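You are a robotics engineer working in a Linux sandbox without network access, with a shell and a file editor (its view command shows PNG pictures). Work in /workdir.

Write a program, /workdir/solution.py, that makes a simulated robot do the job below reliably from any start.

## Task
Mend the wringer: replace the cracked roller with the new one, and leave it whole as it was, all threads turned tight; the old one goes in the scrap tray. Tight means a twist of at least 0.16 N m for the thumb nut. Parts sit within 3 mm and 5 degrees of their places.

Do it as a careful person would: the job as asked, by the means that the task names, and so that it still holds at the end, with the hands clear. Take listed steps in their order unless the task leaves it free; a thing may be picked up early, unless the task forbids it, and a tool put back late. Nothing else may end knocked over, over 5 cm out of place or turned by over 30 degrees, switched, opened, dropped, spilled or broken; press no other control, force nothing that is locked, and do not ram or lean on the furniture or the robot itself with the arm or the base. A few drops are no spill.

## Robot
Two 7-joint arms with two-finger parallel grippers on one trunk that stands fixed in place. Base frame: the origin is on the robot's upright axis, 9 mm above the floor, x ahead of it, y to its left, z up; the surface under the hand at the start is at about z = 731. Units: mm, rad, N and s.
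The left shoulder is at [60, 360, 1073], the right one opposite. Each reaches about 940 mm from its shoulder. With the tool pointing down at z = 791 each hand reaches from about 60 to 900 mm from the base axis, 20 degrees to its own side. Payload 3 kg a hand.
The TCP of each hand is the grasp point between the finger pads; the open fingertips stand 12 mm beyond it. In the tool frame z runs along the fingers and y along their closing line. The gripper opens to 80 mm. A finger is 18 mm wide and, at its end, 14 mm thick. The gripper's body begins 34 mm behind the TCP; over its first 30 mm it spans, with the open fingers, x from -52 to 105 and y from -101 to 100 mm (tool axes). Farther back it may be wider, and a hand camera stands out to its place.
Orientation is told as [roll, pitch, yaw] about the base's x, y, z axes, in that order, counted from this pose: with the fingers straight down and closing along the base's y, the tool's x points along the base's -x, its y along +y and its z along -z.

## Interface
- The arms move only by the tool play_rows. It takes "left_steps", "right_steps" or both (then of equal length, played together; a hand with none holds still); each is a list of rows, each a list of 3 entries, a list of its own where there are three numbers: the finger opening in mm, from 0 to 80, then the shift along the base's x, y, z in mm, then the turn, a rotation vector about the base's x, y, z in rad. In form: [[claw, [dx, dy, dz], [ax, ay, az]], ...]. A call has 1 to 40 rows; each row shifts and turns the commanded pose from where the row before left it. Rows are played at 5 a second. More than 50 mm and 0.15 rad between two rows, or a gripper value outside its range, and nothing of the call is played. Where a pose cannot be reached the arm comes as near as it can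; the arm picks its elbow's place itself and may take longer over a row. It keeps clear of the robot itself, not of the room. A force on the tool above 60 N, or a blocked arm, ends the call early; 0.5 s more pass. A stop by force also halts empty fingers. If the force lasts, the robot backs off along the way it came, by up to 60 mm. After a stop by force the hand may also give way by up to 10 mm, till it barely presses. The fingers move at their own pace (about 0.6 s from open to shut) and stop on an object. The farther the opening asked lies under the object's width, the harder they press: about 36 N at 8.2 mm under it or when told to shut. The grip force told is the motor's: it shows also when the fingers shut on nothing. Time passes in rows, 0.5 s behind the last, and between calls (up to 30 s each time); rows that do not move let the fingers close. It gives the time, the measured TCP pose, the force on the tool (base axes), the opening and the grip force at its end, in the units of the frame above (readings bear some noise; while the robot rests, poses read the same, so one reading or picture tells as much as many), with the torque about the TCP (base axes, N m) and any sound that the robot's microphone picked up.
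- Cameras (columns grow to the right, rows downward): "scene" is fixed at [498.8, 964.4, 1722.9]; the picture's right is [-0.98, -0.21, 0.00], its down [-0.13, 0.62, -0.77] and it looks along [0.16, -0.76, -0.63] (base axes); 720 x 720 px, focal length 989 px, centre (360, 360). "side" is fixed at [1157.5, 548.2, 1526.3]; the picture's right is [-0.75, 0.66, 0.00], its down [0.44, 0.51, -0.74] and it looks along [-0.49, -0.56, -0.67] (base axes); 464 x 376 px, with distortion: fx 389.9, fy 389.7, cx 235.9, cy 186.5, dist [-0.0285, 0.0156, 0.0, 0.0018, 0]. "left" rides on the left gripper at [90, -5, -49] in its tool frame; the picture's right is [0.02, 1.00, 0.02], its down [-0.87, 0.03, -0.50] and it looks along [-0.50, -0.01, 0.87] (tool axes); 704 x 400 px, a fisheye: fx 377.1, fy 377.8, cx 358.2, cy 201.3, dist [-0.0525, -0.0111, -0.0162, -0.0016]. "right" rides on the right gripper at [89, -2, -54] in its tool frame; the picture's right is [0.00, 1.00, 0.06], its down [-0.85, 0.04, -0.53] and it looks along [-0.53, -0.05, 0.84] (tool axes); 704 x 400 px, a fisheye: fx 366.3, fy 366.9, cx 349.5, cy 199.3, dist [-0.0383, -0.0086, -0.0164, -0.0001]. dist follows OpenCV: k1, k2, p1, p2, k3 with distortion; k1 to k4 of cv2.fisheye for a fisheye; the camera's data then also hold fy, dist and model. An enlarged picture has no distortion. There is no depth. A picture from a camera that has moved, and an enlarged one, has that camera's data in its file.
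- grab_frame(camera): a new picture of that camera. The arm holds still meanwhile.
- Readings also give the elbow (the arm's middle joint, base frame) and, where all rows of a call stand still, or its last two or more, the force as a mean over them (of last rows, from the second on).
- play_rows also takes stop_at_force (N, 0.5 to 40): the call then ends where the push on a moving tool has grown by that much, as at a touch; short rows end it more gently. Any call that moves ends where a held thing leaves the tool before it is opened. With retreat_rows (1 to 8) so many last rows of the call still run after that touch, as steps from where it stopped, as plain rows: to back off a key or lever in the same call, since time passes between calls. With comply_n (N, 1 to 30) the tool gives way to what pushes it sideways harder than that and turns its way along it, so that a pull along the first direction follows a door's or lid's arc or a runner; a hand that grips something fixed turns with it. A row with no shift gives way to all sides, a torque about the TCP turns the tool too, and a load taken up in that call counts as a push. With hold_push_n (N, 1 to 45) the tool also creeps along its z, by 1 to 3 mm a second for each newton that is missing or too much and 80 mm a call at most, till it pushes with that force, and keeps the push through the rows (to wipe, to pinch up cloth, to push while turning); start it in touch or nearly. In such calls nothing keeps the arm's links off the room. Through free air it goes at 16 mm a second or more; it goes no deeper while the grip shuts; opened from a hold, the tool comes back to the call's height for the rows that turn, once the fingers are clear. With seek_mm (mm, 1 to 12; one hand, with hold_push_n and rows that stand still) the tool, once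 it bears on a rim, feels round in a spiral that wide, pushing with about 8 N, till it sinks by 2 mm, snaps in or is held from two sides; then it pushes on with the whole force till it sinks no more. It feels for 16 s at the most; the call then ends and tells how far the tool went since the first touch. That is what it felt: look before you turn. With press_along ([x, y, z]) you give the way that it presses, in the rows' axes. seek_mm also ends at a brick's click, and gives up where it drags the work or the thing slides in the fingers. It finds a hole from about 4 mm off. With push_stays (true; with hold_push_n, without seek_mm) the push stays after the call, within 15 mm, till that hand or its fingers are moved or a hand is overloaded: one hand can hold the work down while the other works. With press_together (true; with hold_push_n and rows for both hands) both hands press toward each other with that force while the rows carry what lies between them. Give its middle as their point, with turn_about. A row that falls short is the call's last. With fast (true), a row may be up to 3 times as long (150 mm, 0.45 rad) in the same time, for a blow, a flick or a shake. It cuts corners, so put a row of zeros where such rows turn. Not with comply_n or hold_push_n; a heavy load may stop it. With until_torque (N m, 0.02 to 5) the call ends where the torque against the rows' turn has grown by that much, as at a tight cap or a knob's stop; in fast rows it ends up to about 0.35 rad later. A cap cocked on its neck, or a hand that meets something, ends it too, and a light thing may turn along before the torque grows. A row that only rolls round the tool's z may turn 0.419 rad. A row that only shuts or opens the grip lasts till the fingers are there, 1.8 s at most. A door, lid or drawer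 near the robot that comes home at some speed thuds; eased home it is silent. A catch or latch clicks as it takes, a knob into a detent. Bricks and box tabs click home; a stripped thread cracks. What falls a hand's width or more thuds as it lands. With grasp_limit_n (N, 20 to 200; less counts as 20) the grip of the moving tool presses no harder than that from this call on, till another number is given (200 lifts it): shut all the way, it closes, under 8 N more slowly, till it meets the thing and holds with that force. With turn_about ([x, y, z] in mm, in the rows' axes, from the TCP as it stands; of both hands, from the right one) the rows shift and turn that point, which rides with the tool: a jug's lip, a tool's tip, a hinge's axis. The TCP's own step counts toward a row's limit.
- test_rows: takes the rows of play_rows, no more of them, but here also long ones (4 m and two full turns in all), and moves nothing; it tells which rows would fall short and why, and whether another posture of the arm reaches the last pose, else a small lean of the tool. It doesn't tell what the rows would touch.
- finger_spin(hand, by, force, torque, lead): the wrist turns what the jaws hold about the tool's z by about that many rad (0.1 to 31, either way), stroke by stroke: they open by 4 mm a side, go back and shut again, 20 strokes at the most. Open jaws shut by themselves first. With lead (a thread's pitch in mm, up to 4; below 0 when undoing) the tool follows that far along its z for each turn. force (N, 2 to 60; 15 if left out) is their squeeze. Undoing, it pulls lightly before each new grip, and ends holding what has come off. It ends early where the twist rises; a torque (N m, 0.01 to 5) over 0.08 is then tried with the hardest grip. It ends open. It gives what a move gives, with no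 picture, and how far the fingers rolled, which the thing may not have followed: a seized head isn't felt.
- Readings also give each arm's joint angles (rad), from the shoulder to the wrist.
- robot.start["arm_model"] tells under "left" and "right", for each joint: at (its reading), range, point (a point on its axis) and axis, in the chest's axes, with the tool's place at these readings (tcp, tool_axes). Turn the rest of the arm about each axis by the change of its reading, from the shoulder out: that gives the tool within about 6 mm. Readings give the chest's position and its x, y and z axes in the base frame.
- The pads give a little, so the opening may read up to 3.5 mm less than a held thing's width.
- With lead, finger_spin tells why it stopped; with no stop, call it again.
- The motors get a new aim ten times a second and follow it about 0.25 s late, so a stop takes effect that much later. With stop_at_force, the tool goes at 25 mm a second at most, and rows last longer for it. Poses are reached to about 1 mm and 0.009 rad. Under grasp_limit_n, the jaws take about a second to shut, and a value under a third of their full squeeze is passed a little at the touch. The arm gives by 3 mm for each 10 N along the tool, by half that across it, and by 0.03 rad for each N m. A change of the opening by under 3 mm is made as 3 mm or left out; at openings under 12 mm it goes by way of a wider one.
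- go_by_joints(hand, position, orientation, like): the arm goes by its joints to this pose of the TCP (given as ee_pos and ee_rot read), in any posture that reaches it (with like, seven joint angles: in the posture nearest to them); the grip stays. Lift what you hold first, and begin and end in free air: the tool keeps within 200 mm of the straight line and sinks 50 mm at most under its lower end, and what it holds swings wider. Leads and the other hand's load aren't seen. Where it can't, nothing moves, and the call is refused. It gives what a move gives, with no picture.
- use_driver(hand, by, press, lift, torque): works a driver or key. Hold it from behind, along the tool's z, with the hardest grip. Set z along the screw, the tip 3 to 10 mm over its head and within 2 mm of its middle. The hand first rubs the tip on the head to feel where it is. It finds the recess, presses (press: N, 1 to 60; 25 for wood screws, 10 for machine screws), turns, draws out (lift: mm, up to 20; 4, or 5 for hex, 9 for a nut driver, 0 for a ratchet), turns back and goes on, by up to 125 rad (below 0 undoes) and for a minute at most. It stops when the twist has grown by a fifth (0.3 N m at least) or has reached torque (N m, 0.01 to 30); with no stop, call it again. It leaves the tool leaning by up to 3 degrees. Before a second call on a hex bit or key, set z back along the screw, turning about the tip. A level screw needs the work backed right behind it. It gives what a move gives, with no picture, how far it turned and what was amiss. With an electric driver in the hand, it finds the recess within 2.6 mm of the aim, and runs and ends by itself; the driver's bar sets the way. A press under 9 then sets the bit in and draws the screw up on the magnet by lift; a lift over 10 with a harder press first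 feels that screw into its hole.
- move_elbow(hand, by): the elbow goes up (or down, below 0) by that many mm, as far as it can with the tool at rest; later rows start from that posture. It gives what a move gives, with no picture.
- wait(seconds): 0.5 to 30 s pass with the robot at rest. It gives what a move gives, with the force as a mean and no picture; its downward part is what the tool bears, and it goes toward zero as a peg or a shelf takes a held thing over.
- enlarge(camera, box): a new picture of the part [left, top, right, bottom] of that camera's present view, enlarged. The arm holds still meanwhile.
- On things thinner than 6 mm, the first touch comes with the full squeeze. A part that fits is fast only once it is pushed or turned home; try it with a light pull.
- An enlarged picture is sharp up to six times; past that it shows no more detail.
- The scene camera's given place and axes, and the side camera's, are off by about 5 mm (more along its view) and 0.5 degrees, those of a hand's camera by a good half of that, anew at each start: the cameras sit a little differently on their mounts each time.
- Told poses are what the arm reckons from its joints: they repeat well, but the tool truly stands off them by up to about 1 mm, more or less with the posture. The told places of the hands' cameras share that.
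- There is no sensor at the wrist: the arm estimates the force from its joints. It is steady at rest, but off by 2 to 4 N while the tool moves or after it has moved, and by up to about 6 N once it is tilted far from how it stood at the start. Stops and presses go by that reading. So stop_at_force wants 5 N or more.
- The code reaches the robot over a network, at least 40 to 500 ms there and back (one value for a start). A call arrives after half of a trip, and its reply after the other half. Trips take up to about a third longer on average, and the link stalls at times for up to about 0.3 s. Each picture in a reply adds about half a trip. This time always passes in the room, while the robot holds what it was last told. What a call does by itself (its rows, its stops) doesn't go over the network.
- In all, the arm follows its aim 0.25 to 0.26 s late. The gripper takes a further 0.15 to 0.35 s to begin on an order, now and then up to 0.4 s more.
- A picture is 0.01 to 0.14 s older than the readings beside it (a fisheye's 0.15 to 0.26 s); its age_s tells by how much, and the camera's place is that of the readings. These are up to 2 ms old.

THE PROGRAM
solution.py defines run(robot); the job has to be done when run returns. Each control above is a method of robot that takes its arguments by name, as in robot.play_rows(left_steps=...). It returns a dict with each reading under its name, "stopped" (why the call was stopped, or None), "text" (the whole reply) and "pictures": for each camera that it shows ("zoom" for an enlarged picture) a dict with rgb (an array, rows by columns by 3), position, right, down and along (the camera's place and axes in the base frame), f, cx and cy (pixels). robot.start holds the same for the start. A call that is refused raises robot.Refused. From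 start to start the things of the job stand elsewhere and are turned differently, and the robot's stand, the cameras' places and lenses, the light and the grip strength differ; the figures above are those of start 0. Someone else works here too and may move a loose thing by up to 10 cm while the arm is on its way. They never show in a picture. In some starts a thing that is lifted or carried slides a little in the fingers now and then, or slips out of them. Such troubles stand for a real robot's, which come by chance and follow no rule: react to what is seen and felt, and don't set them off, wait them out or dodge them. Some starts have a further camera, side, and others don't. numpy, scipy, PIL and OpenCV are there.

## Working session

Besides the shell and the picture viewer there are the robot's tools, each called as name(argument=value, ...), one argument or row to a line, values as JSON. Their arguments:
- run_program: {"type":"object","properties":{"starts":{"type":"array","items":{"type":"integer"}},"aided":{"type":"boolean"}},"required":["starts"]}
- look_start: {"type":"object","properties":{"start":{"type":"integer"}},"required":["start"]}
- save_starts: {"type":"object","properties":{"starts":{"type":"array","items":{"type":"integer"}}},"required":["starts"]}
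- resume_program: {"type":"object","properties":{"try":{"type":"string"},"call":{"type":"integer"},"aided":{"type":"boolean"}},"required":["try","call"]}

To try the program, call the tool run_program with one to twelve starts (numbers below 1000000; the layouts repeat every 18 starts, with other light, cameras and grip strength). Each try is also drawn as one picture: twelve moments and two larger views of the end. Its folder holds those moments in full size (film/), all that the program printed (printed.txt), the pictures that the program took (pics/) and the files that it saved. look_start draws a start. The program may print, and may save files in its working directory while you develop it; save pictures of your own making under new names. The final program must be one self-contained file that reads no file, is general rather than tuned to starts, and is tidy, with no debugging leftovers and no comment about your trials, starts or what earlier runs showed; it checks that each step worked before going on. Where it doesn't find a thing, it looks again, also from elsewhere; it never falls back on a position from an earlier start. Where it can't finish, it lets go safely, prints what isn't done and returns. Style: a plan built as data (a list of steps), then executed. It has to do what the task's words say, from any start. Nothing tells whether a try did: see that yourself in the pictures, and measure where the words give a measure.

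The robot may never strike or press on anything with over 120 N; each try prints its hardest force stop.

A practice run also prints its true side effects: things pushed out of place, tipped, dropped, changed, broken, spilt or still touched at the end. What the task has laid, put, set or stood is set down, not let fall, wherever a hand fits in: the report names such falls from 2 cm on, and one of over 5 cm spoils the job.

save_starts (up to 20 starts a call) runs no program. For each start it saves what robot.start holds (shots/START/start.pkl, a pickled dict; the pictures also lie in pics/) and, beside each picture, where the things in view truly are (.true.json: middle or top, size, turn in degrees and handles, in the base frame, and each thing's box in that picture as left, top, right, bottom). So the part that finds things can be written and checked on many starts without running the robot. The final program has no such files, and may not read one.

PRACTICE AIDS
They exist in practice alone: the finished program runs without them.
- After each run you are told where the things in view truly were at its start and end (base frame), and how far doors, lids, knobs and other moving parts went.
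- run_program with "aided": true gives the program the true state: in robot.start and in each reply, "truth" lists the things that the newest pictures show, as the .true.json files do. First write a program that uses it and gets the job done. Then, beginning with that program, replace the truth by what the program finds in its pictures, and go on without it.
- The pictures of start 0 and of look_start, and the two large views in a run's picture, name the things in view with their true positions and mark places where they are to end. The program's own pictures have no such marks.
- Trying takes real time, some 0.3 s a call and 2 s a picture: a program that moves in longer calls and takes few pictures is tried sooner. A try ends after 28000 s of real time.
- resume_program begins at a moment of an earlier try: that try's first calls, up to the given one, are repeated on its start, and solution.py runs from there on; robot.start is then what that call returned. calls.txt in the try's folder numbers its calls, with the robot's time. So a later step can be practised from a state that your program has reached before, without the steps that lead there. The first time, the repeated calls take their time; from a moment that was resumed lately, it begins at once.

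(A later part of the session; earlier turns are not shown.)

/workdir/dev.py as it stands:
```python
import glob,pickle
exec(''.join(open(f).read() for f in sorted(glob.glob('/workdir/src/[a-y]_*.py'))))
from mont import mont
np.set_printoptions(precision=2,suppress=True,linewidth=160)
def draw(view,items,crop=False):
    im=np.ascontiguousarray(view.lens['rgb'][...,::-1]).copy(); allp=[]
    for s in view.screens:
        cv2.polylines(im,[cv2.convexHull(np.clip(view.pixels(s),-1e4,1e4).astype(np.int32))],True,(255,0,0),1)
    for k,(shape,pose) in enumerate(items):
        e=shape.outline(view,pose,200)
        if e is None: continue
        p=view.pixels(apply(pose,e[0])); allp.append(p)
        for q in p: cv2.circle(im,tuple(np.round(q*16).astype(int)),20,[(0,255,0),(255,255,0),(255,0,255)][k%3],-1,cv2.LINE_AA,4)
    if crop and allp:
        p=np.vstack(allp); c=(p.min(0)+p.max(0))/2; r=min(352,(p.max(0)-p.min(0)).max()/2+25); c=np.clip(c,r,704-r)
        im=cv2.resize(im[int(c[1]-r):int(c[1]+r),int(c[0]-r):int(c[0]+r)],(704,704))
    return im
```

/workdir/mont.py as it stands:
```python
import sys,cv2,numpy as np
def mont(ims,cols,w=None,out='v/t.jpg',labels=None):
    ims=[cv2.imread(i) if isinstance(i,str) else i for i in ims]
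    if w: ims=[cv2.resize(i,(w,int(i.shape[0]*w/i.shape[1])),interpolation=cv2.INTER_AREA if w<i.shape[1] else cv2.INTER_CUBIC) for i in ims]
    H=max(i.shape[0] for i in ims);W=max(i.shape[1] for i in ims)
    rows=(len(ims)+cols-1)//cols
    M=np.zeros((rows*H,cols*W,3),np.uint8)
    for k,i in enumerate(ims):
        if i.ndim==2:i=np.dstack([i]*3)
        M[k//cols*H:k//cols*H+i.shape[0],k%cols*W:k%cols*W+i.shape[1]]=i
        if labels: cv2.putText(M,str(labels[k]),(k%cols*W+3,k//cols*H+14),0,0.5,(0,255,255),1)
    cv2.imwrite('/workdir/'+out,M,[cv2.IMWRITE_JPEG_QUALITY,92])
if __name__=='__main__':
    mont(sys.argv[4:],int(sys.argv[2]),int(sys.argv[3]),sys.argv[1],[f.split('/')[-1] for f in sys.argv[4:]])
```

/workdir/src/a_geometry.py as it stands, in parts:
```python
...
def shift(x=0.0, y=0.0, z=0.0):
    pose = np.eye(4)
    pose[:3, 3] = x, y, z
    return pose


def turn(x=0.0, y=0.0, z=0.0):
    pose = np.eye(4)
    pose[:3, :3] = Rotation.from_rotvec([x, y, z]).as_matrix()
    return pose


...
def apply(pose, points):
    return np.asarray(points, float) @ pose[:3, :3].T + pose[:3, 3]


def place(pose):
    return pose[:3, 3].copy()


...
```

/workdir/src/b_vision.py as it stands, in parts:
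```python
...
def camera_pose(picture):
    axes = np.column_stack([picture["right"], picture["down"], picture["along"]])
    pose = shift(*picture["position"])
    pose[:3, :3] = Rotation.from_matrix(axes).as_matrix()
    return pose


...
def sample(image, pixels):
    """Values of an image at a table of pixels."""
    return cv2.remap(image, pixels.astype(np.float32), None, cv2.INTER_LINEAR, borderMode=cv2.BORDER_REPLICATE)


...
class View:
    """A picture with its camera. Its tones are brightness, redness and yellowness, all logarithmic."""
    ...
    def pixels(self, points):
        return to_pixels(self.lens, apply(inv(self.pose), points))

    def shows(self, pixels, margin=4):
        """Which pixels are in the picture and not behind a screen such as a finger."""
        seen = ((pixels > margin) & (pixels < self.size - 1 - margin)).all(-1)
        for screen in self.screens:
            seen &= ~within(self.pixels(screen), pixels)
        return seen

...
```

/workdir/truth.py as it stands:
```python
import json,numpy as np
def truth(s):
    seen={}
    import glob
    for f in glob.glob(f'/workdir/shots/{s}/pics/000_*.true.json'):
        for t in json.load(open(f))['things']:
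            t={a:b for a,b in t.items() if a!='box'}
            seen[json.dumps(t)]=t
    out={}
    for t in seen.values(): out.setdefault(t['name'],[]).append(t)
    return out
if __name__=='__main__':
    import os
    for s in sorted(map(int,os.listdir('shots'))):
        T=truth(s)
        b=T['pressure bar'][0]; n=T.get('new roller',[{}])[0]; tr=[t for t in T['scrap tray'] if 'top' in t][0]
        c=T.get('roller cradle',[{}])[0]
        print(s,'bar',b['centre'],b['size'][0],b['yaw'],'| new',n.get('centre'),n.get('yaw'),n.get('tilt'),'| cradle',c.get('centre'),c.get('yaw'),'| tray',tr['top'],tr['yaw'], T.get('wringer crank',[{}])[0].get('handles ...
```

```bash
cd /workdir && python mont.py v/a.jpg 2 720 start0/pics/000_scene.png start0/pics/000_side.png start0/pics/000_left.png start0/pics/000_right.png && python truth.py | cut -c1-260 | head -20
```

```text
0 bar [780.0, -141.0, 897.0] 318.0 -96.0 | new [792.0, 205.0, 749.0] -101.0 15 | cradle None None | tray [601.0, -423.0, 735.0] -106.0 [[760.0, -338.0, 851.0]] set()
1 bar [776.0, -47.0, 919.0] 336.0 -90.0 | new [650.0, 145.0, 764.0] -121.0 15 | cradle [632.0, 214.0, 751.0] -118.0 | tray [629.0, -317.0, 749.0] -95.0 [[775.0, -256.0, 871.0]] set()
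2 bar [785.0, -85.0, 894.0] 315.0 -91.0 | new [662.0, 266.0, 749.0] -59.0 23 | cradle None None | tray [636.0, -361.0, 734.0] -99.0 None set()
3 bar [780.0, -68.0, 900.0] 319.0 -90.0 | new [707.0, 174.0, 752.0] -88.0 75 | cradle [636.0, 149.0, 740.0] -102.0 | tray [626.0, -374.0, 738.0] -80.0 None set()
4 bar [774.0, -68.0, 922.0] 334.0 -91.0 | new [679.0, 131.0, 767.0] -86.0 45 | cradle None None | tray [627.0, -331.0, 752.0] -85.0 [[772.0, -276.0, 874.0]] set()
5 bar [770.0, -69.0, 900.0] 318.0 -90.0 | new [675.0, 173.0, 758.0] -108.0 2 | cradle [666.0, 144.0, 740.0] -108.0 | tray [631.0, -365.0, 738.0] -104.0 None set()
6 bar [774.0, -28.0, 905.0] 315.0 -95.0 | new [620.0, 297.0, 765.0] -100.0 0 | cradle [620.0, 297.0, 747.0] -100.0 | tray [582.0, -293.0, 744.0] -98.0 None set()
7 bar [775.0, 13.0, 907.0] 337.0 -86.0 | new [634.0, 213.0, 757.0] -118.0 1 | cradle None None | tray [650.0, -269.0, 736.0] -99.0 None set()
8 bar [780.0, -147.0, 908.0] 333.0 -96.0 | new [664.0, 201.0, 760.0] -93.0 1 | cradle [664.0, 201.0, 741.0] -93.0 | tray [617.0, -420.0, 738.0] -100.0 None set()
9 bar [756.0, -160.0, 905.0] 334.0 -97.0 | new [724.0, 217.0, 750.0] -84.0 15 | cradle None None | tray [595.0, -419.0, 735.0] -79.0 [[731.0, -367.0, 857.0]] set()
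10 bar [776.0, 52.0, 901.0] 321.0 -83.0 | new [623.0, 312.0, 752.0] -87.0 15 | cradle [581.0, 285.0, 740.0] -87.0 | tray [656.0, -242.0, 738.0] -88.0 None set()
11 bar [768.0, -110.0, 899.0] 319.0 -94.0 | new [708.0, 208.0, 755.0] -107.0 77 | cradle [751.0, 256.0, 739.0] -66.0 | tray [615.0, -373.0, 737.0] -105.0 [[755.0, -308.0, 853.0]] set()
12 bar [789.0, 17.0, 906.0] 322.0 -84.0 | new [734.0, 388.0, 761.0] -109.0 13 | cradle None None | tray [677.0, -268.0, 742.0] -91.0 [[811.0, -183.0, 860.0]] set()
13 bar [635.0, 473.0, 907.0] 314.0 -49.0 | new [304.0, 559.0, 768.0] -54.0 1 | cradle [304.0, 559.0, 750.0] -54.0 | tray [707.0, 176.0, 747.0] -49.0 None set()
14 bar [788.0, -18.0, 920.0] 334.0 -88.0 | new [684.0, 335.0, 772.0] -99.0 1 | cradle None None | tray [655.0, -295.0, 750.0] -85.0 None set()
15 bar [770.0, -130.0, 918.0] 323.0 -94.0 | new [680.0, 98.0, 774.0] -90.0 0 | cradle None None | tray [615.0, -396.0, 753.0] -86.0 None set()
16 bar [786.0, 14.0, 909.0] 316.0 -84.0 | new [733.0, 378.0, 762.0] -116.0 15 | cradle None None | tray [671.0, -270.0, 748.0] -94.0 [[806.0, -182.0, 863.0]] set()
17 bar [780.0, 28.0, 904.0] 321.0 -85.0 | new [711.0, 298.0, 761.0] -95.0 1 | cradle [711.0, 298.0, 743.0] -95.0 | tray [661.0, -263.0, 741.0] -72.0 None set()
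18 bar [780.0, -141.0, 897.0] 318.0 -96.0 | new [792.0, 205.0, 749.0] -101.0 15 | cradle None None | tray [601.0, -423.0, 735.0] -106.0 [[760.0, -338.0, 851.0]] set()
19 bar [776.0, -47.0, 919.0] 336.0 -90.0 | new [650.0, 145.0, 764.0] -121.0 15 | cradle [632.0, 214.0, 751.0] -118.0 | tray [629.0, -317.0, 749.0] -95.0 [[775.0, -256.0, 871.0]] set()
```

View /workdir/v/a.jpg

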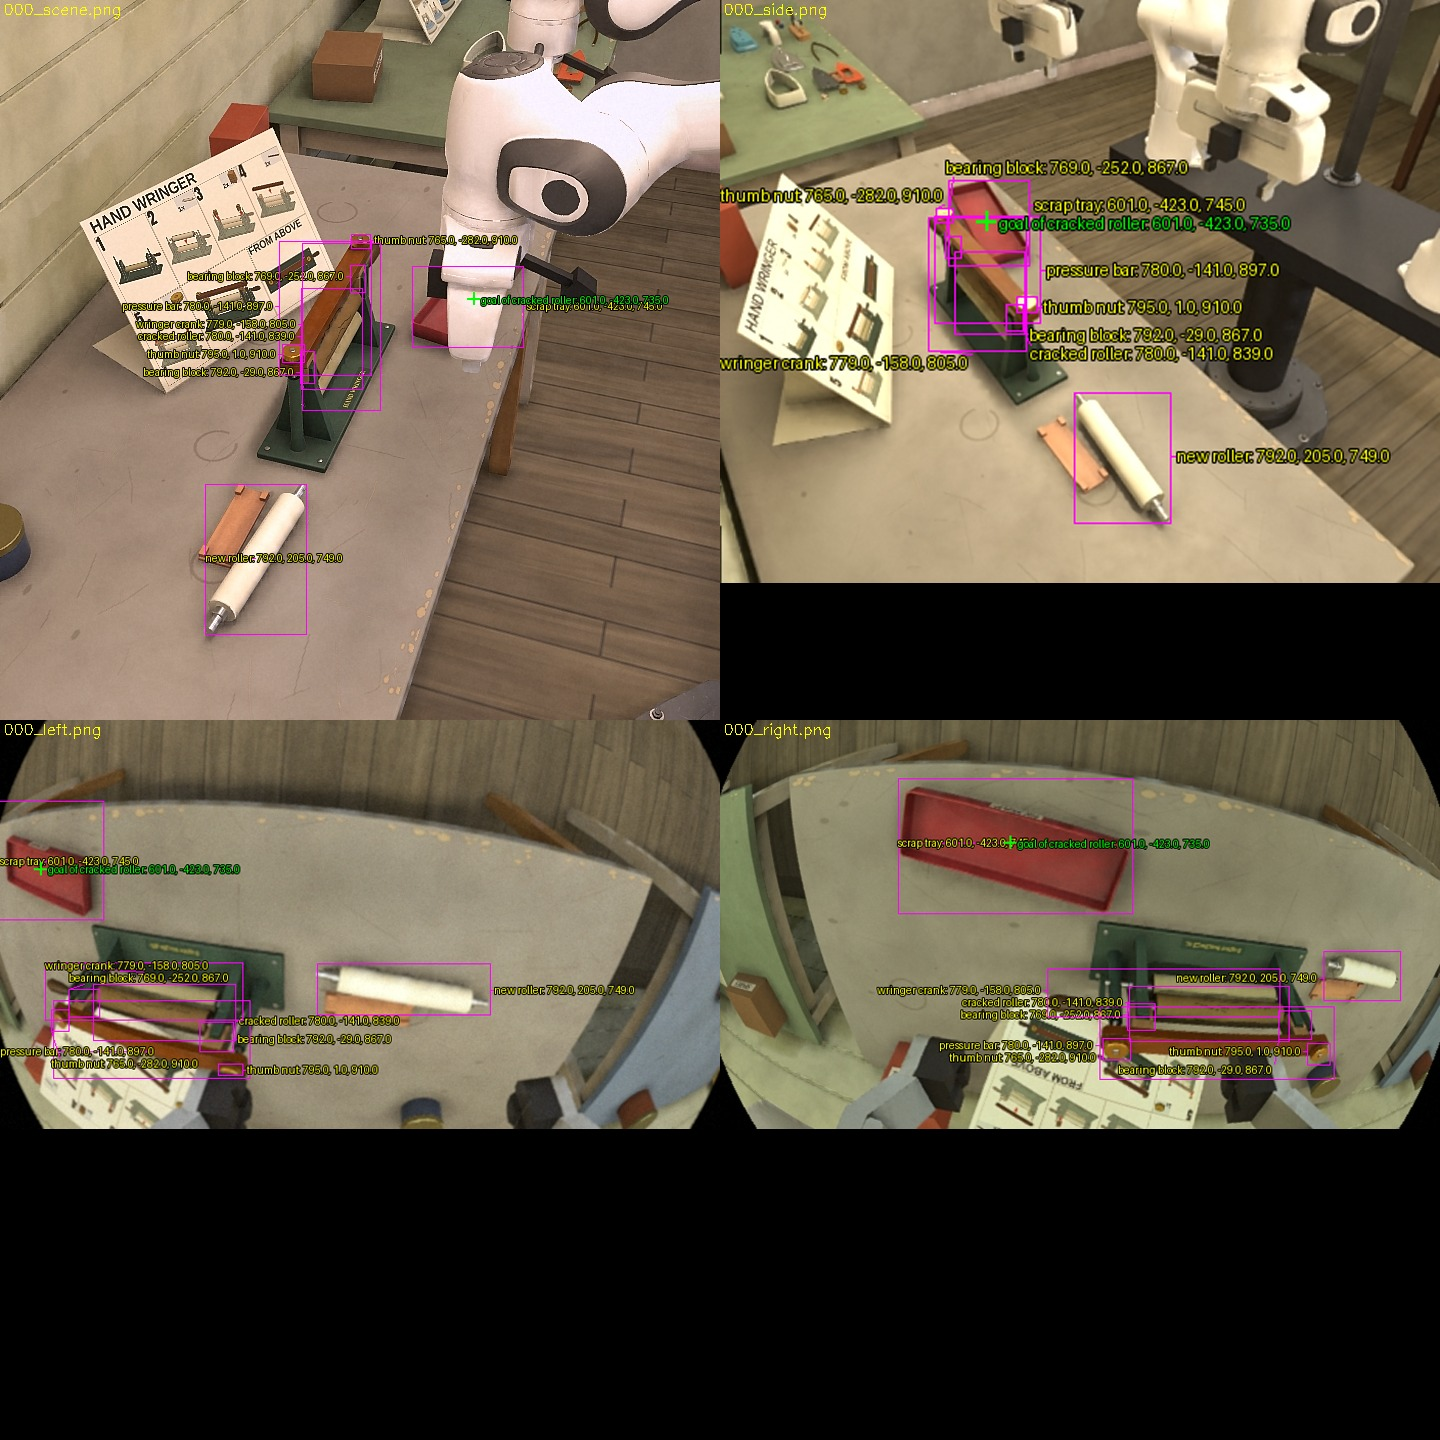

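```bash
cd /workdir && python t3.py
```

```text
0 nut d [ 0.25 -0.23  3.39] [ 0.   -0.48  0.  ] q 0.82 0.99 t 0.1 in tool [ 0.14 -0.31  5.02] yaw 0.11
2 nut d [ 5.03 -0.5   2.08] [ 0.   -0.82 -0.  ] q 0.63 0.97 t 0.1 in tool [-2.09 -0.25  8.74] yaw -0.15
4 bar d [ 0.63  0.22 -0.48] [ 0.    0.39 -0.04] q 0.90 0.95 t 0.1 in tool [-69.76   0.32  64.41] yaw -0.03
5 bar d [-0.13 -0.71 -7.32] [-0.    1.19 -0.36] q 0.49 0.59 t 0.1 in tool [-67.26  -1.51   9.56] yaw -0.48
8 bar d [ 0.52 -0.19 -4.59] [-0.    1.36 -0.38] q 0.53 0.82 t 0.1 in tool [-67.44  -1.04   7.2 ] yaw -0.49
11 block d [ 0.35  0.15 -1.31] [-0.   -0.25 -0.52] q 0.49 0.72 t 0.1 in tool [-2.16 -0.55 58.9 ] yaw -0.41
13 block d [-0.01  0.25 -1.45] [ 0.   -0.32  0.33] q 0.58 0.81 t 0.1 in tool [-1.2  -0.39  5.65] yaw 0.45
18 block d [0.27 0.4  8.29] [0.   1.41 0.91] q 0.32 0.56 t 0.1 in tool [-0.11  0.35  2.81] yaw 0.80
23 old roller d [ 0.2  -0.71  0.51] [-0.   -0.06  0.02] q 0.47 0.92 t 0.1 in tool [-12.78  -0.6   88.58] yaw 0.03
24 old roller d [-0.63  0.56 -1.88] [ 0.   -0.72 -0.02] q 0.39 0.74 t 0.1 in tool [ 0.08 -0.05  4.24] yaw 0.10
27 old roller d [-0.47 -0.   -1.29] [ 0.    0.76 -0.26] q 0.48 0.87 t 0.1 in tool [-0.21 -0.1   4.72] yaw -0.26
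32 new roller d [ 1.86 -0.16  5.77] [-0.   -1.54 -0.11] q 0.45 0.69 t 0.1 in tool [-1.74 -0.11 96.03] yaw 0.08
```

View /workdir/v/a.jpg

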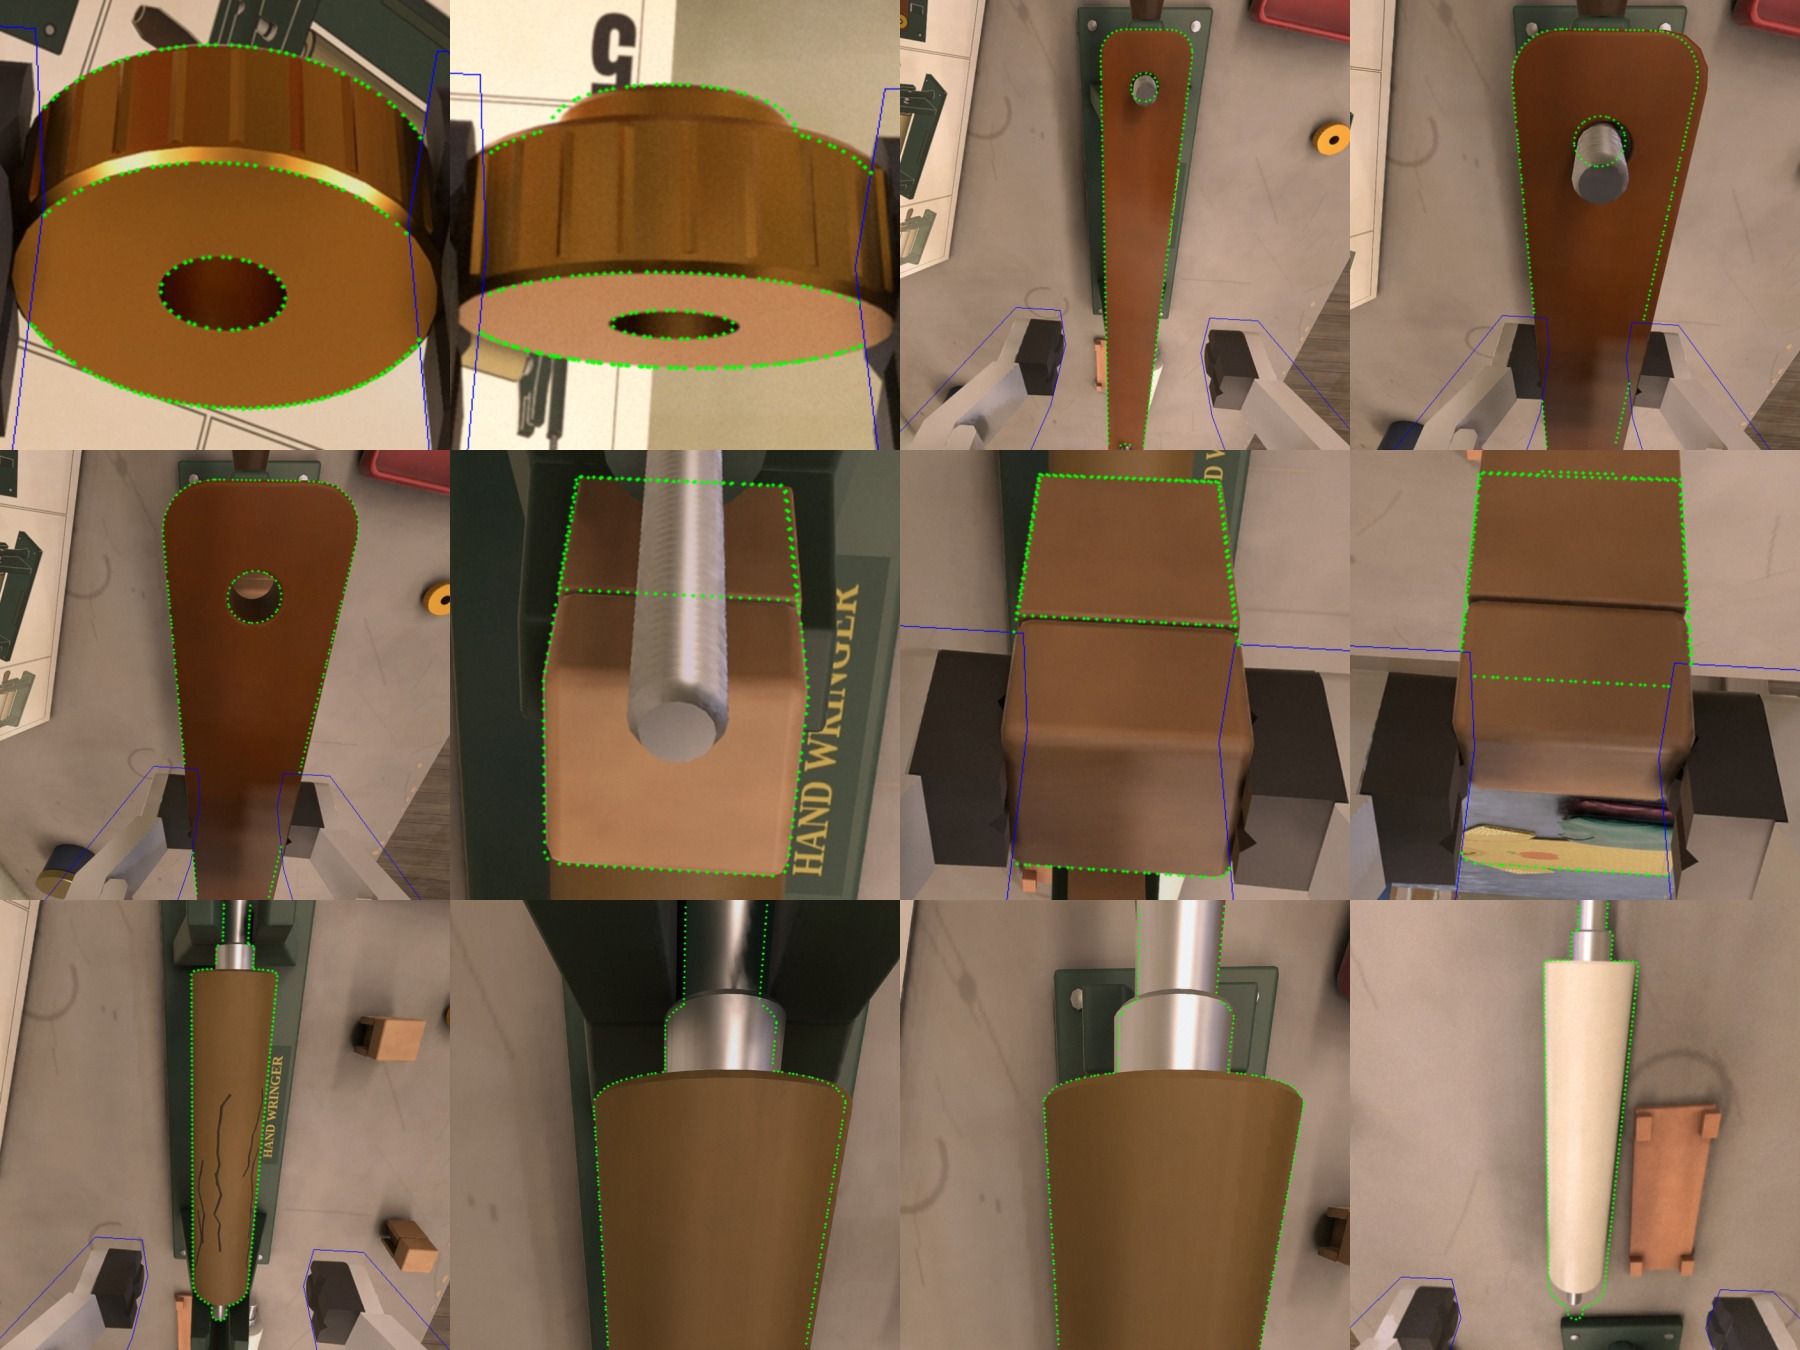

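```bash
cd /workdir
cat > t4.py <<'E'
from dev import *
HOME=np.diag([-1.,1,-1,1]); rows=[]; ims=[]
from truth import truth
for s in range(36):
    S=pickle.load(open(f'shots/{s}/start.pkl','rb'))
    for h in HANDS:
        T=shift(*S[h+'_ee_pos']); T[:3,:3]=Rotation.from_euler('xyz',S[h+'_ee_rot']).as_matrix(); T=T@HOME
        p=S['pictures'][h]; C=inv(T)@camera_pose(p); v=View(p)
        rows.append([*place(C),np.degrees(np.arctan2(-C[0,2],C[2,2])),p['f'],p['cy'],*v.pixels(apply(T,[[0,0,4],[-14,0,4],[85,0,0]]))[:,1]])
    if s<18:
        b=truth(s)['pressure bar'][0]; k=b['size'][0]/340; W=shift(*b['centre'])@shift(z=-177*k)@turn(z=np.radians(b['yaw']+180))
        g=np.stack(np.meshgrid(np.arange(750,-750,-2.5),np.arange(-300,320,2.5),[0]),-1)[:,:,0]; P=apply(W,g); o=[]
        for h in HANDS:
            v=View(S['pictures'][h]); px=v.pixels(P); o.append(sample(v.lens['rgb'],px)*v.shows(px)[...,None])
        im=np.where(g[...,:1]>0,o[0],o[1])[...,::-1].astype(np.uint8); ims.append(im)
rows=np.array(rows); print(rows.min(0),rows.mean(0),rows.max(0),sep='\n')
mont(ims,3,600,'v/a.jpg',list(range(18)))
L=pickle.load(open('runs/009_start0/log.pkl','rb'))
for i in (4,5,8,13,23,24,27,28): print(L[i][0],L[i][3]['right_contact_force'],L[i][3]['right_torque'])
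print(truth(0)['new roller'],truth(0)['thumb nut'][0],truth(0)['bearing block'][0])
E
python t4.py
```

```text
[ 82.4   -5.5  -55.2   29.23 333.4  190.2  316.25 340.55 -56.72]
[ 87.96   0.57 -50.95  34.06 366.58 200.92 352.74 375.63   6.83]
[ 94.7    7.7  -47.3   39.01 392.   212.   400.11 421.85  68.78]
bar [-1.1, -0.3, -0.9] [0.13, -0.13, -0.11]
bar gripped [-1.1, -1.8, -0.3] [0.32, -0.26, -0.06]
bar held [-1.4, 0.0, 0.1] [-0.03, -0.3, -0.28]
block held [0.2, -1.3, -1.1] [0.28, -0.03, -0.27]
old [-0.8, -1.1, -2.8] [0.13, -0.12, -0.03]
roller gripped [-1.3, -2.6, -0.9] [0.26, -0.24, 0.05]
roller held [-0.7, -2.5, -4.7] [0.26, -0.13, -0.27]
put [-0.8, -2.4, -2.0] [0.38, -0.19, -0.13]
[{'name': 'new roller', 'centre': [792.0, 205.0, 749.0], 'size': [249.0, 37.0, 37.0], 'yaw': -101.0, 'tilt': 15, 'foot_top_z': [726.0, 772.0]}] {'name': 'thumb nut', 'centre': [795.0, 1.0, 910.0], 'size': [28.0, 28.0, 12.0], 'yaw': -96.0, 'tilt': 0, 'foot_top_z': [904.0, 916.0]} {'name': 'bearing block', 'centre': [792.0, -29.0, 867.0], 'size': [26.0, 26.0, 45.0], 'yaw': -96.0, 'tilt': 0, 'foot_top_z': [845.0, 890.0]}
```

View /workdir/v/a.jpg

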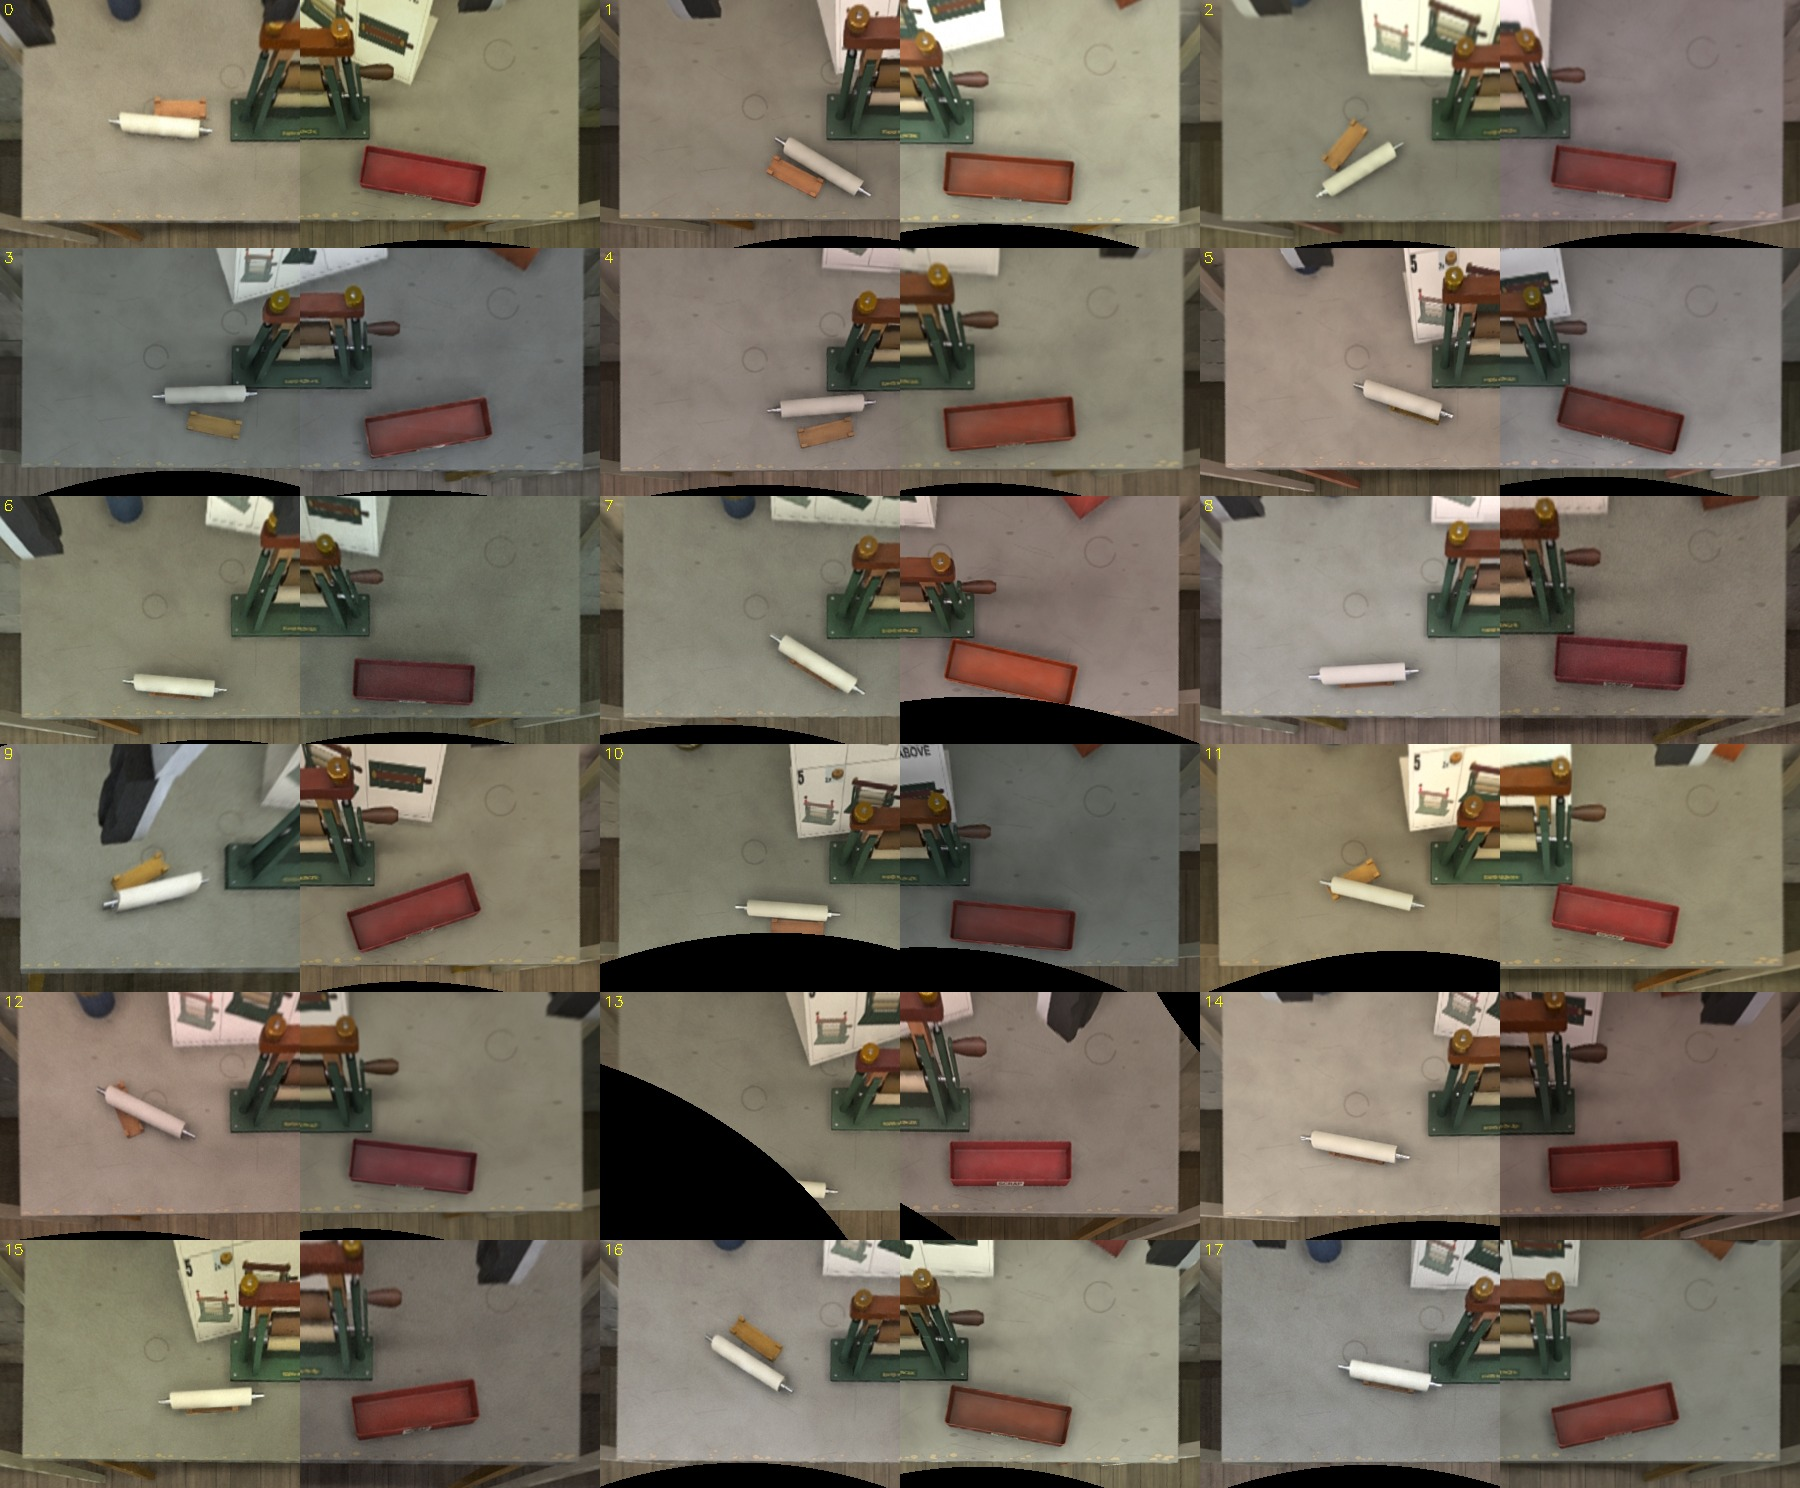

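```bash
cd /workdir && ls runs; for r in 004 005 006 007; do echo == $r; wc -l runs/${r}_start0/printed.txt; done; cut -c1-260 runs/005_start0/printed.txt | head -60
```

```text
003_start0
004_start0
005_start0
006_start0
007_start0
008_start0
009_start0
== 004
28 runs/004_start0/printed.txt
== 005
54 runs/005_start0/printed.txt
== 006
52 runs/006_start0/printed.txt
== 007
13 runs/007_start0/printed.txt
goto [ 765 -282  990] t 2.8 [764.9, -281.7, 989.4] [0.002, 0.004, -1.201] F [-0.4, 0.0, -0.5] T [0.02, -0.3, 0.07] w 79.9 0.0 None []
goto [ 765.  -282.   917.5] t 4.4 [764.5, -282.2, 918.3] [0.002, 0.004, -1.201] F [-1.3, -0.1, 0.2] T [0.08, -0.25, -0.12] w 40.0 0.1 None []
play_rows t 7.8 [765.8, -282.1, 917.8] [0.002, 0.002, 2.986] F [7.4, 1.6, -7.2] T [0.08, -0.15, -0.2] w 27.2 35.7 None []
   turns 0.6666666666666666 lag 3.480000000000018
play_rows t 11.2 [764.7, -282.8, 918.3] [0.004, 0.002, -1.209] F [0.1, -0.5, -1.3] T [0.02, -0.08, 0.0] w 38.1 0.2 None []
play_rows t 14.6 [766.1, -281.9, 919.0] [0.003, 0.004, 2.993] F [6.6, -1.3, -6.0] T [0.04, -0.06, -0.2] w 27.2 36.2 None []
   turns 1.3333333333333333 lag 3.0599999999999454
play_rows t 17.9 [764.7, -282.3, 919.9] [0.003, 0.0, -1.206] F [-0.3, 0.7, -0.3] T [-0.11, -0.14, -0.09] w 38.1 0.1 None []
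play_rows t 21.3 [765.7, -282.2, 920.3] [0.001, 0.002, 2.99] F [5.6, 1.1, -6.4] T [0.04, -0.12, -0.12] w 27.2 36.5 None []
   turns 2.0 lag 2.5399999999999636
play_rows t 24.8 [764.9, -281.7, 921.2] [0.003, -0.002, -1.202] F [0.2, -1.1, -1.0] T [0.11, -0.13, 0.0] w 38.1 0.1 None []
play_rows t 28.3 [765.8, -282.3, 920.8] [0.0, 0.002, 2.984] F [7.7, 0.9, -7.4] T [0.15, -0.06, -0.12] w 27.0 36.3 None []
   turns 2.6666666666666665 lag 2.8199999999999363
play_rows t 31.7 [765.0, -282.1, 921.8] [0.002, 0.005, -1.208] F [-0.5, -0.2, 0.3] T [0.12, -0.1, -0.03] w 37.9 0.1 None []
play_rows t 35.1 [765.6, -282.4, 922.5] [0.002, 0.005, 2.986] F [6.0, -0.6, -6.5] T [-0.06, -0.32, 0.05] w 27.0 35.8 None []
   turns 3.3333333333333335 lag 1.8999999999998636
play_rows t 38.5 [764.7, -282.3, 922.7] [0.007, 0.002, -1.208] F [-0.2, -1.1, -1.0] T [0.1, 0.0, -0.02] w 37.9 0.1 None []
play_rows t 42.0 [765.9, -282.1, 923.2] [0.0, 0.005, 2.995] F [5.3, -0.7, -7.4] T [0.0, -0.16, -0.05] w 27.0 35.8 None []
   turns 4.0 lag 1.9799999999997908
play_rows t 45.6 [764.4, -282.3, 924.0] [0.0, 0.003, -1.204] F [-0.9, 0.8, 0.0] T [-0.02, -0.13, -0.12] w 37.9 0.1 None []
play_rows t 49.0 [766.0, -282.3, 923.9] [0.002, 0.005, 2.99] F [4.8, -1.9, -5.4] T [0.01, -0.44, 0.03] w 26.9 35.7 None []
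   turns 4.666666666666667 lag 2.0599999999998317
play_rows t 52.5 [764.5, -282.3, 924.4] [-0.001, 0.005, -1.206] F [-0.8, -0.2, -1.5] T [-0.06, -0.25, -0.1] w 37.9 0.0 None []
play_rows t 56.0 [766.1, -282.2, 925.2] [0.004, 0.002, 2.993] F [9.0, -1.3, -7.0] T [0.24, -0.3, 0.07] w 26.7 35.7 None []
   turns 5.333333333333333 lag 1.5399999999997362
play_rows t 59.5 [764.9, -281.9, 925.9] [0.002, 0.002, -1.206] F [0.4, -0.1, -0.7] T [0.09, -0.1, -0.03] w 37.8 0.2 None []
play_rows t 63.0 [765.7, -282.4, 926.4] [0.002, -0.002, 2.988] F [5.3, 0.8, -5.7] T [-0.13, -0.2, -0.06] w 26.7 36.3 None []
   turns 6.0 lag 1.1199999999997772
play_rows t 66.4 [764.3, -282.2, 926.6] [0.005, 0.002, -1.206] F [-1.0, -0.1, 0.3] T [0.04, -0.11, -0.07] w 37.7 0.1 None []
play_rows t 69.8 [765.3, -282.3, 930.0] [0.0, 0.003, 2.997] F [3.2, -0.7, -2.1] T [0.12, -0.2, -0.03] w 26.7 35.9 None []
   turns 6.666666666666667 lag -1.7000000000002728
truth [([795.0, 1.0, 910.0], -96.0, 0), ([765.0, -282.0, 921.0], 152.0, 0)]
play_rows t 71.2 [764.3, -282.1, 945.5] [0.002, 0.002, 2.99] F [0.0, -1.0, -1.5] T [0.14, -0.08, -0.03] w 26.7 35.8 None []
truth [([795.0, 1.0, 910.0], -96.0, 0), ([764.0, -282.0, 936.0], 152.0, 0)]
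play_rows t 74.0 [764.7, -281.7, 945.8] [0.0, -0.002, 0.0] F [0.4, -0.4, 0.3] T [0.02, -0.13, -0.28] w 26.7 35.9 None []
play_rows t 76.5 [764.7, -281.9, 945.3] [0.0, 0.004, 2.974] F [-1.0, -0.1, -0.6] T [0.11, -0.14, -0.09] w 26.7 35.6 None []
play_rows t 77.7 [765.2, -281.9, 932.7] [0.0, 0.009, 2.988] F [2.4, -0.2, 2.1] T [0.02, -0.23, 0.06] w 26.7 36.0 None []
play_rows t 78.5 [765.3, -282.7, 929.8] [0.0, 0.007, 2.988] F [2.4, -0.7, 0.2] T [0.05, -0.2, 0.1] w 26.7 36.4 None []
play_rows t 79.4 [765.3, -282.5, 929.4] [0.0, 0.007, 2.988] F [3.3, -0.8, 0.3] T [0.02, -0.2, 0.12] w 26.7 35.9 None []
play_rows t 80.2 [765.2, -282.1, 928.5] [0.0, 0.007, 2.988] F [3.2, 0.9, -0.3] T [-0.02, -0.18, 0.15] w 26.6 35.4 None []
play_rows t 81.0 [765.4, -282.1, 927.2] [0.0, 0.007, 2.988] F [4.0, 0.9, 0.0] T [0.01, -0.11, 0.15] w 26.6 36.3 None []
play_rows t 81.9 [765.4, -282.1, 927.2] [0.0, 0.007, 2.988] F [1.8, 0.2, 3.4] T [0.05, -0.05, 0.14] w 26.5 35.6 None []
play_rows t 82.7 [765.4, -282.1, 927.2] [-0.001, 0.007, 2.988] F [1.0, 0.1, 5.1] T [0.04, -0.06, 0.15] w 26.5 36.2 None []
truth [([795.0, 1.0, 910.0], -96.0, 0), ([765.0, -282.0, 918.0], 154.0, 0)]
play_rows t 85.7 [765.4, -282.2, 926.6] [0.004, -0.004, -1.199] F [2.4, 0.9, 2.0] T [-0.04, 0.12, -0.03] w 26.5 36.1 None []
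truth [([795.0, 1.0, 910.0], -96.0, 0), ([765.0, -282.0, 917.0], -86.0, 0)]
play_rows t 87.0 [765.4, -282.2, 926.6] [0.002, -0.004, -1.197] F [4.8, 1.7, -5.5] T [-0.04, 0.02, -0.03] w 26.5 35.6 None []
play_rows t 87.8 [765.4, -282.2, 926.6] [0.002, -0.004, -1.197] F [3.8, 1.5, 1.6] T [-0.11, 0.26, -0.03] w 26.5 36.4 None []
play_rows t 91.5 [764.5, -282.2, 923.6] [0.002, 0.003, 3.0] F [-0.2, -0.1, -0.1] T [0.05, -0.22, 0.01] w 37.5 0.1 None []
play_rows t 95.2 [766.0, -283.2, 922.7] [0.003, -0.003, -1.209] F [3.5, -1.4, -1.0] T [0.04, -0.07, -0.06] w 26.5 36.1 None []
truth [([795.0, 1.0, 910.0], -96.0, 0), ([765.0, -282.0, 916.0], 34.0, 0)]
play_rows t 96.3 [766.0, -283.2, 922.7] [0.003, -0.003, -1.209] F [7.0, -0.4, -9.1] T [0.05, -0.17, -0.07] w 26.5 36.0 None []
play_rows t 97.1 [766.0, -283.2, 922.7] [0.003, -0.003, -1.209] F [4.1, -0.7, -0.8] T [0.04, -0.1, -0.07] w 26.5 36.3 None []
play_rows t 100.7 [764.3, -281.8, 921.8] [0.003, 0.002, 2.997] F [-1.2, -0.5, -0.5] T [-0.08, -0.3, -0.1] w 37.5 0.1 None []
```

```bash
cd /workdir && grep -v "w 3[78]" runs/006_start0/printed.txt | cut -c1-200 | sed 's/play_rows //; s/None \[\]//' | tail -26; echo; cut -c1-330 runs/004_start0/printed.txt | grep -i spin | head -4; cut -c1-300 runs/007_start0/printed.txt | tail -4
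```

```text
truth [([795.0, 1.0, 910.0], -96.0, 0), ([765.0, -282.0, 910.0], -36.0, 0)]
t 161.1 [764.8, -280.4, 915.8] [0.0, -0.001, 1.948] F [-0.4, 2.5, 2.8] T [0.05, -0.23, 0.2] w 27.3 35.3 
t 161.9 [765.0, -280.2, 915.5] [-0.003, -0.002, 1.792] F [2.5, 3.7, 2.5] T [0.05, -0.22, -0.04] w 26.9 36.0 
t 162.9 [765.3, -280.9, 915.7] [-0.002, -0.002, 1.656] F [1.8, 1.9, 0.9] T [0.08, -0.27, 0.38] w 26.7 35.9 
truth [([795.0, 1.0, 910.0], -96.0, 0), ([765.0, -282.0, 910.0], -36.0, 0)]
t 163.9 [765.5, -281.3, 915.6] [-0.002, -0.003, 1.501] F [1.3, 1.8, 1.3] T [0.09, -0.29, 0.19] w 27.3 35.3 
t 164.7 [766.0, -280.2, 915.5] [0.0, -0.002, 1.351] F [3.0, 3.8, 1.8] T [0.07, -0.15, 0.14] w 27.2 35.6 
t 165.7 [766.1, -280.7, 915.5] [0.0, -0.003, 1.199] F [4.8, 3.1, 0.9] T [0.25, -0.29, 0.34] w 26.7 35.5 
truth [([795.0, 1.0, 910.0], -96.0, 0), ([765.0, -282.0, 910.0], -36.0, 0)]
t 166.7 [765.9, -281.1, 915.5] [0.0, -0.002, 1.054] F [5.5, 1.4, 1.4] T [0.09, -0.13, 0.4] w 27.2 36.1 
t 167.5 [765.5, -282.2, 915.4] [0.0, -0.005, 0.897] F [1.9, 0.1, 2.6] T [0.13, -0.08, 0.14] w 27.3 35.6 
t 168.3 [765.3, -282.3, 915.4] [0.0, -0.001, 0.742] F [2.9, 0.6, 1.4] T [0.09, 0.0, -0.03] w 26.9 36.3 
truth [([795.0, 1.0, 910.0], -96.0, 0), ([765.0, -282.0, 910.0], -36.0, 0)]
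t 169.4 [764.7, -282.7, 915.5] [0.0, -0.002, 0.604] F [-0.6, -2.0, 1.9] T [0.19, -0.01, 0.55] w 26.9 36.2 
t 170.3 [764.6, -282.6, 915.5] [0.0, -0.003, 0.45] F [-0.5, -2.5, 2.8] T [0.27, -0.08, 0.21] w 27.3 36.2 
t 171.1 [764.4, -282.5, 915.5] [0.002, 0.0, 0.293] F [0.7, -1.4, 2.6] T [0.15, -0.1, 0.0] w 27.2 36.0 
truth [([795.0, 1.0, 910.0], -96.0, 0), ([765.0, -282.0, 910.0], -36.0, 0)]
t 172.1 [764.1, -282.4, 915.5] [0.002, -0.001, 0.15] F [-0.5, -0.7, 2.5] T [0.06, -0.06, 0.28] w 26.7 36.0 
t 172.9 [764.1, -282.1, 915.5] [0.002, 0.0, 0.005] F [-2.2, -0.1, 2.7] T [-0.02, 0.0, 0.36] w 27.2 36.1 
t 173.8 [764.3, -281.9, 915.6] [0.002, 0.0, -0.15] F [-0.3, -1.5, 2.3] T [0.15, -0.07, 0.27] w 27.3 36.7 
truth [([795.0, 1.0, 910.0], -96.0, 0), ([765.0, -282.0, 910.0], -36.0, 0)]
t 174.8 [763.9, -281.6, 915.6] [0.0, 0.0, -0.307] F [-4.1, -1.4, 2.2] T [0.16, -0.04, 0.02] w 26.9 35.7 
t 175.6 [764.4, -281.5, 915.6] [0.0, 0.0, -0.442] F [-1.0, -0.3, 3.4] T [0.2, -0.04, 0.52] w 26.9 35.8 
t 176.5 [763.8, -281.0, 915.6] [0.0, 0.0, -0.597] F [-1.3, 0.9, 2.7] T [0.26, -0.07, 0.35] w 27.3 35.9 
truth [([795.0, 1.0, 910.0], -96.0, 0), ([765.0, -282.0, 910.0], -36.0, 0)]
truth [([795.0, 1.0, 910.0], -96.0, 0), ([765.0, -282.0, 910.0], -36.0, 0)]

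finger_spin t 51.3 [765.6, -282.2, 919.6] [0.002, -0.002, 3.126] F [-1.1, 0.5, -2.0] T [-0.2, -0.16, -0.18] w 42.8 0.1 None ['fingers rolled: -6.283', 'strokes: 4']
finger_spin t 85.4 [764.5, -282.2, 920.3] [0.005, 0.005, 3.121] F [-1.0, 0.1, -1.7] T [-0.07, -0.23, -0.24] w 41.7 0.1 None ['fingers rolled: -6.283', 'strokes: 3']
finger_spin t 119.2 [765.6, -282.1, 921.6] [-0.002, 0.016, 3.128] F [0.0, -1.4, -1.2] T [0.19, -0.05, 0.03] w 41.9 0.0 None ['fingers rolled: -6.283', 'strokes: 3']
finger_spin t 153.5 [766.0, -282.1, 923.2] [-0.012, 0.016, 3.124] F [-0.2, -0.9, -0.4] T [0.27, -0.1, -0.03] w 41.9 0.1 None ['fingers rolled: -6.283', 'strokes: 3']
  File "solution.py", line 46, in box
    r=robot.enlarge(camera=h,box=b); z=r['pictures']['zoom']; print('zoom',h,b,z['rgb'].shape,z['f'],z['cx'],z['cy'],r[h+'_ee_pos'],r[h+'_ee_rot'])
                                                                                                                     ~^^^^^^^^^^^^^
KeyError: 'right_ee_pos'
```

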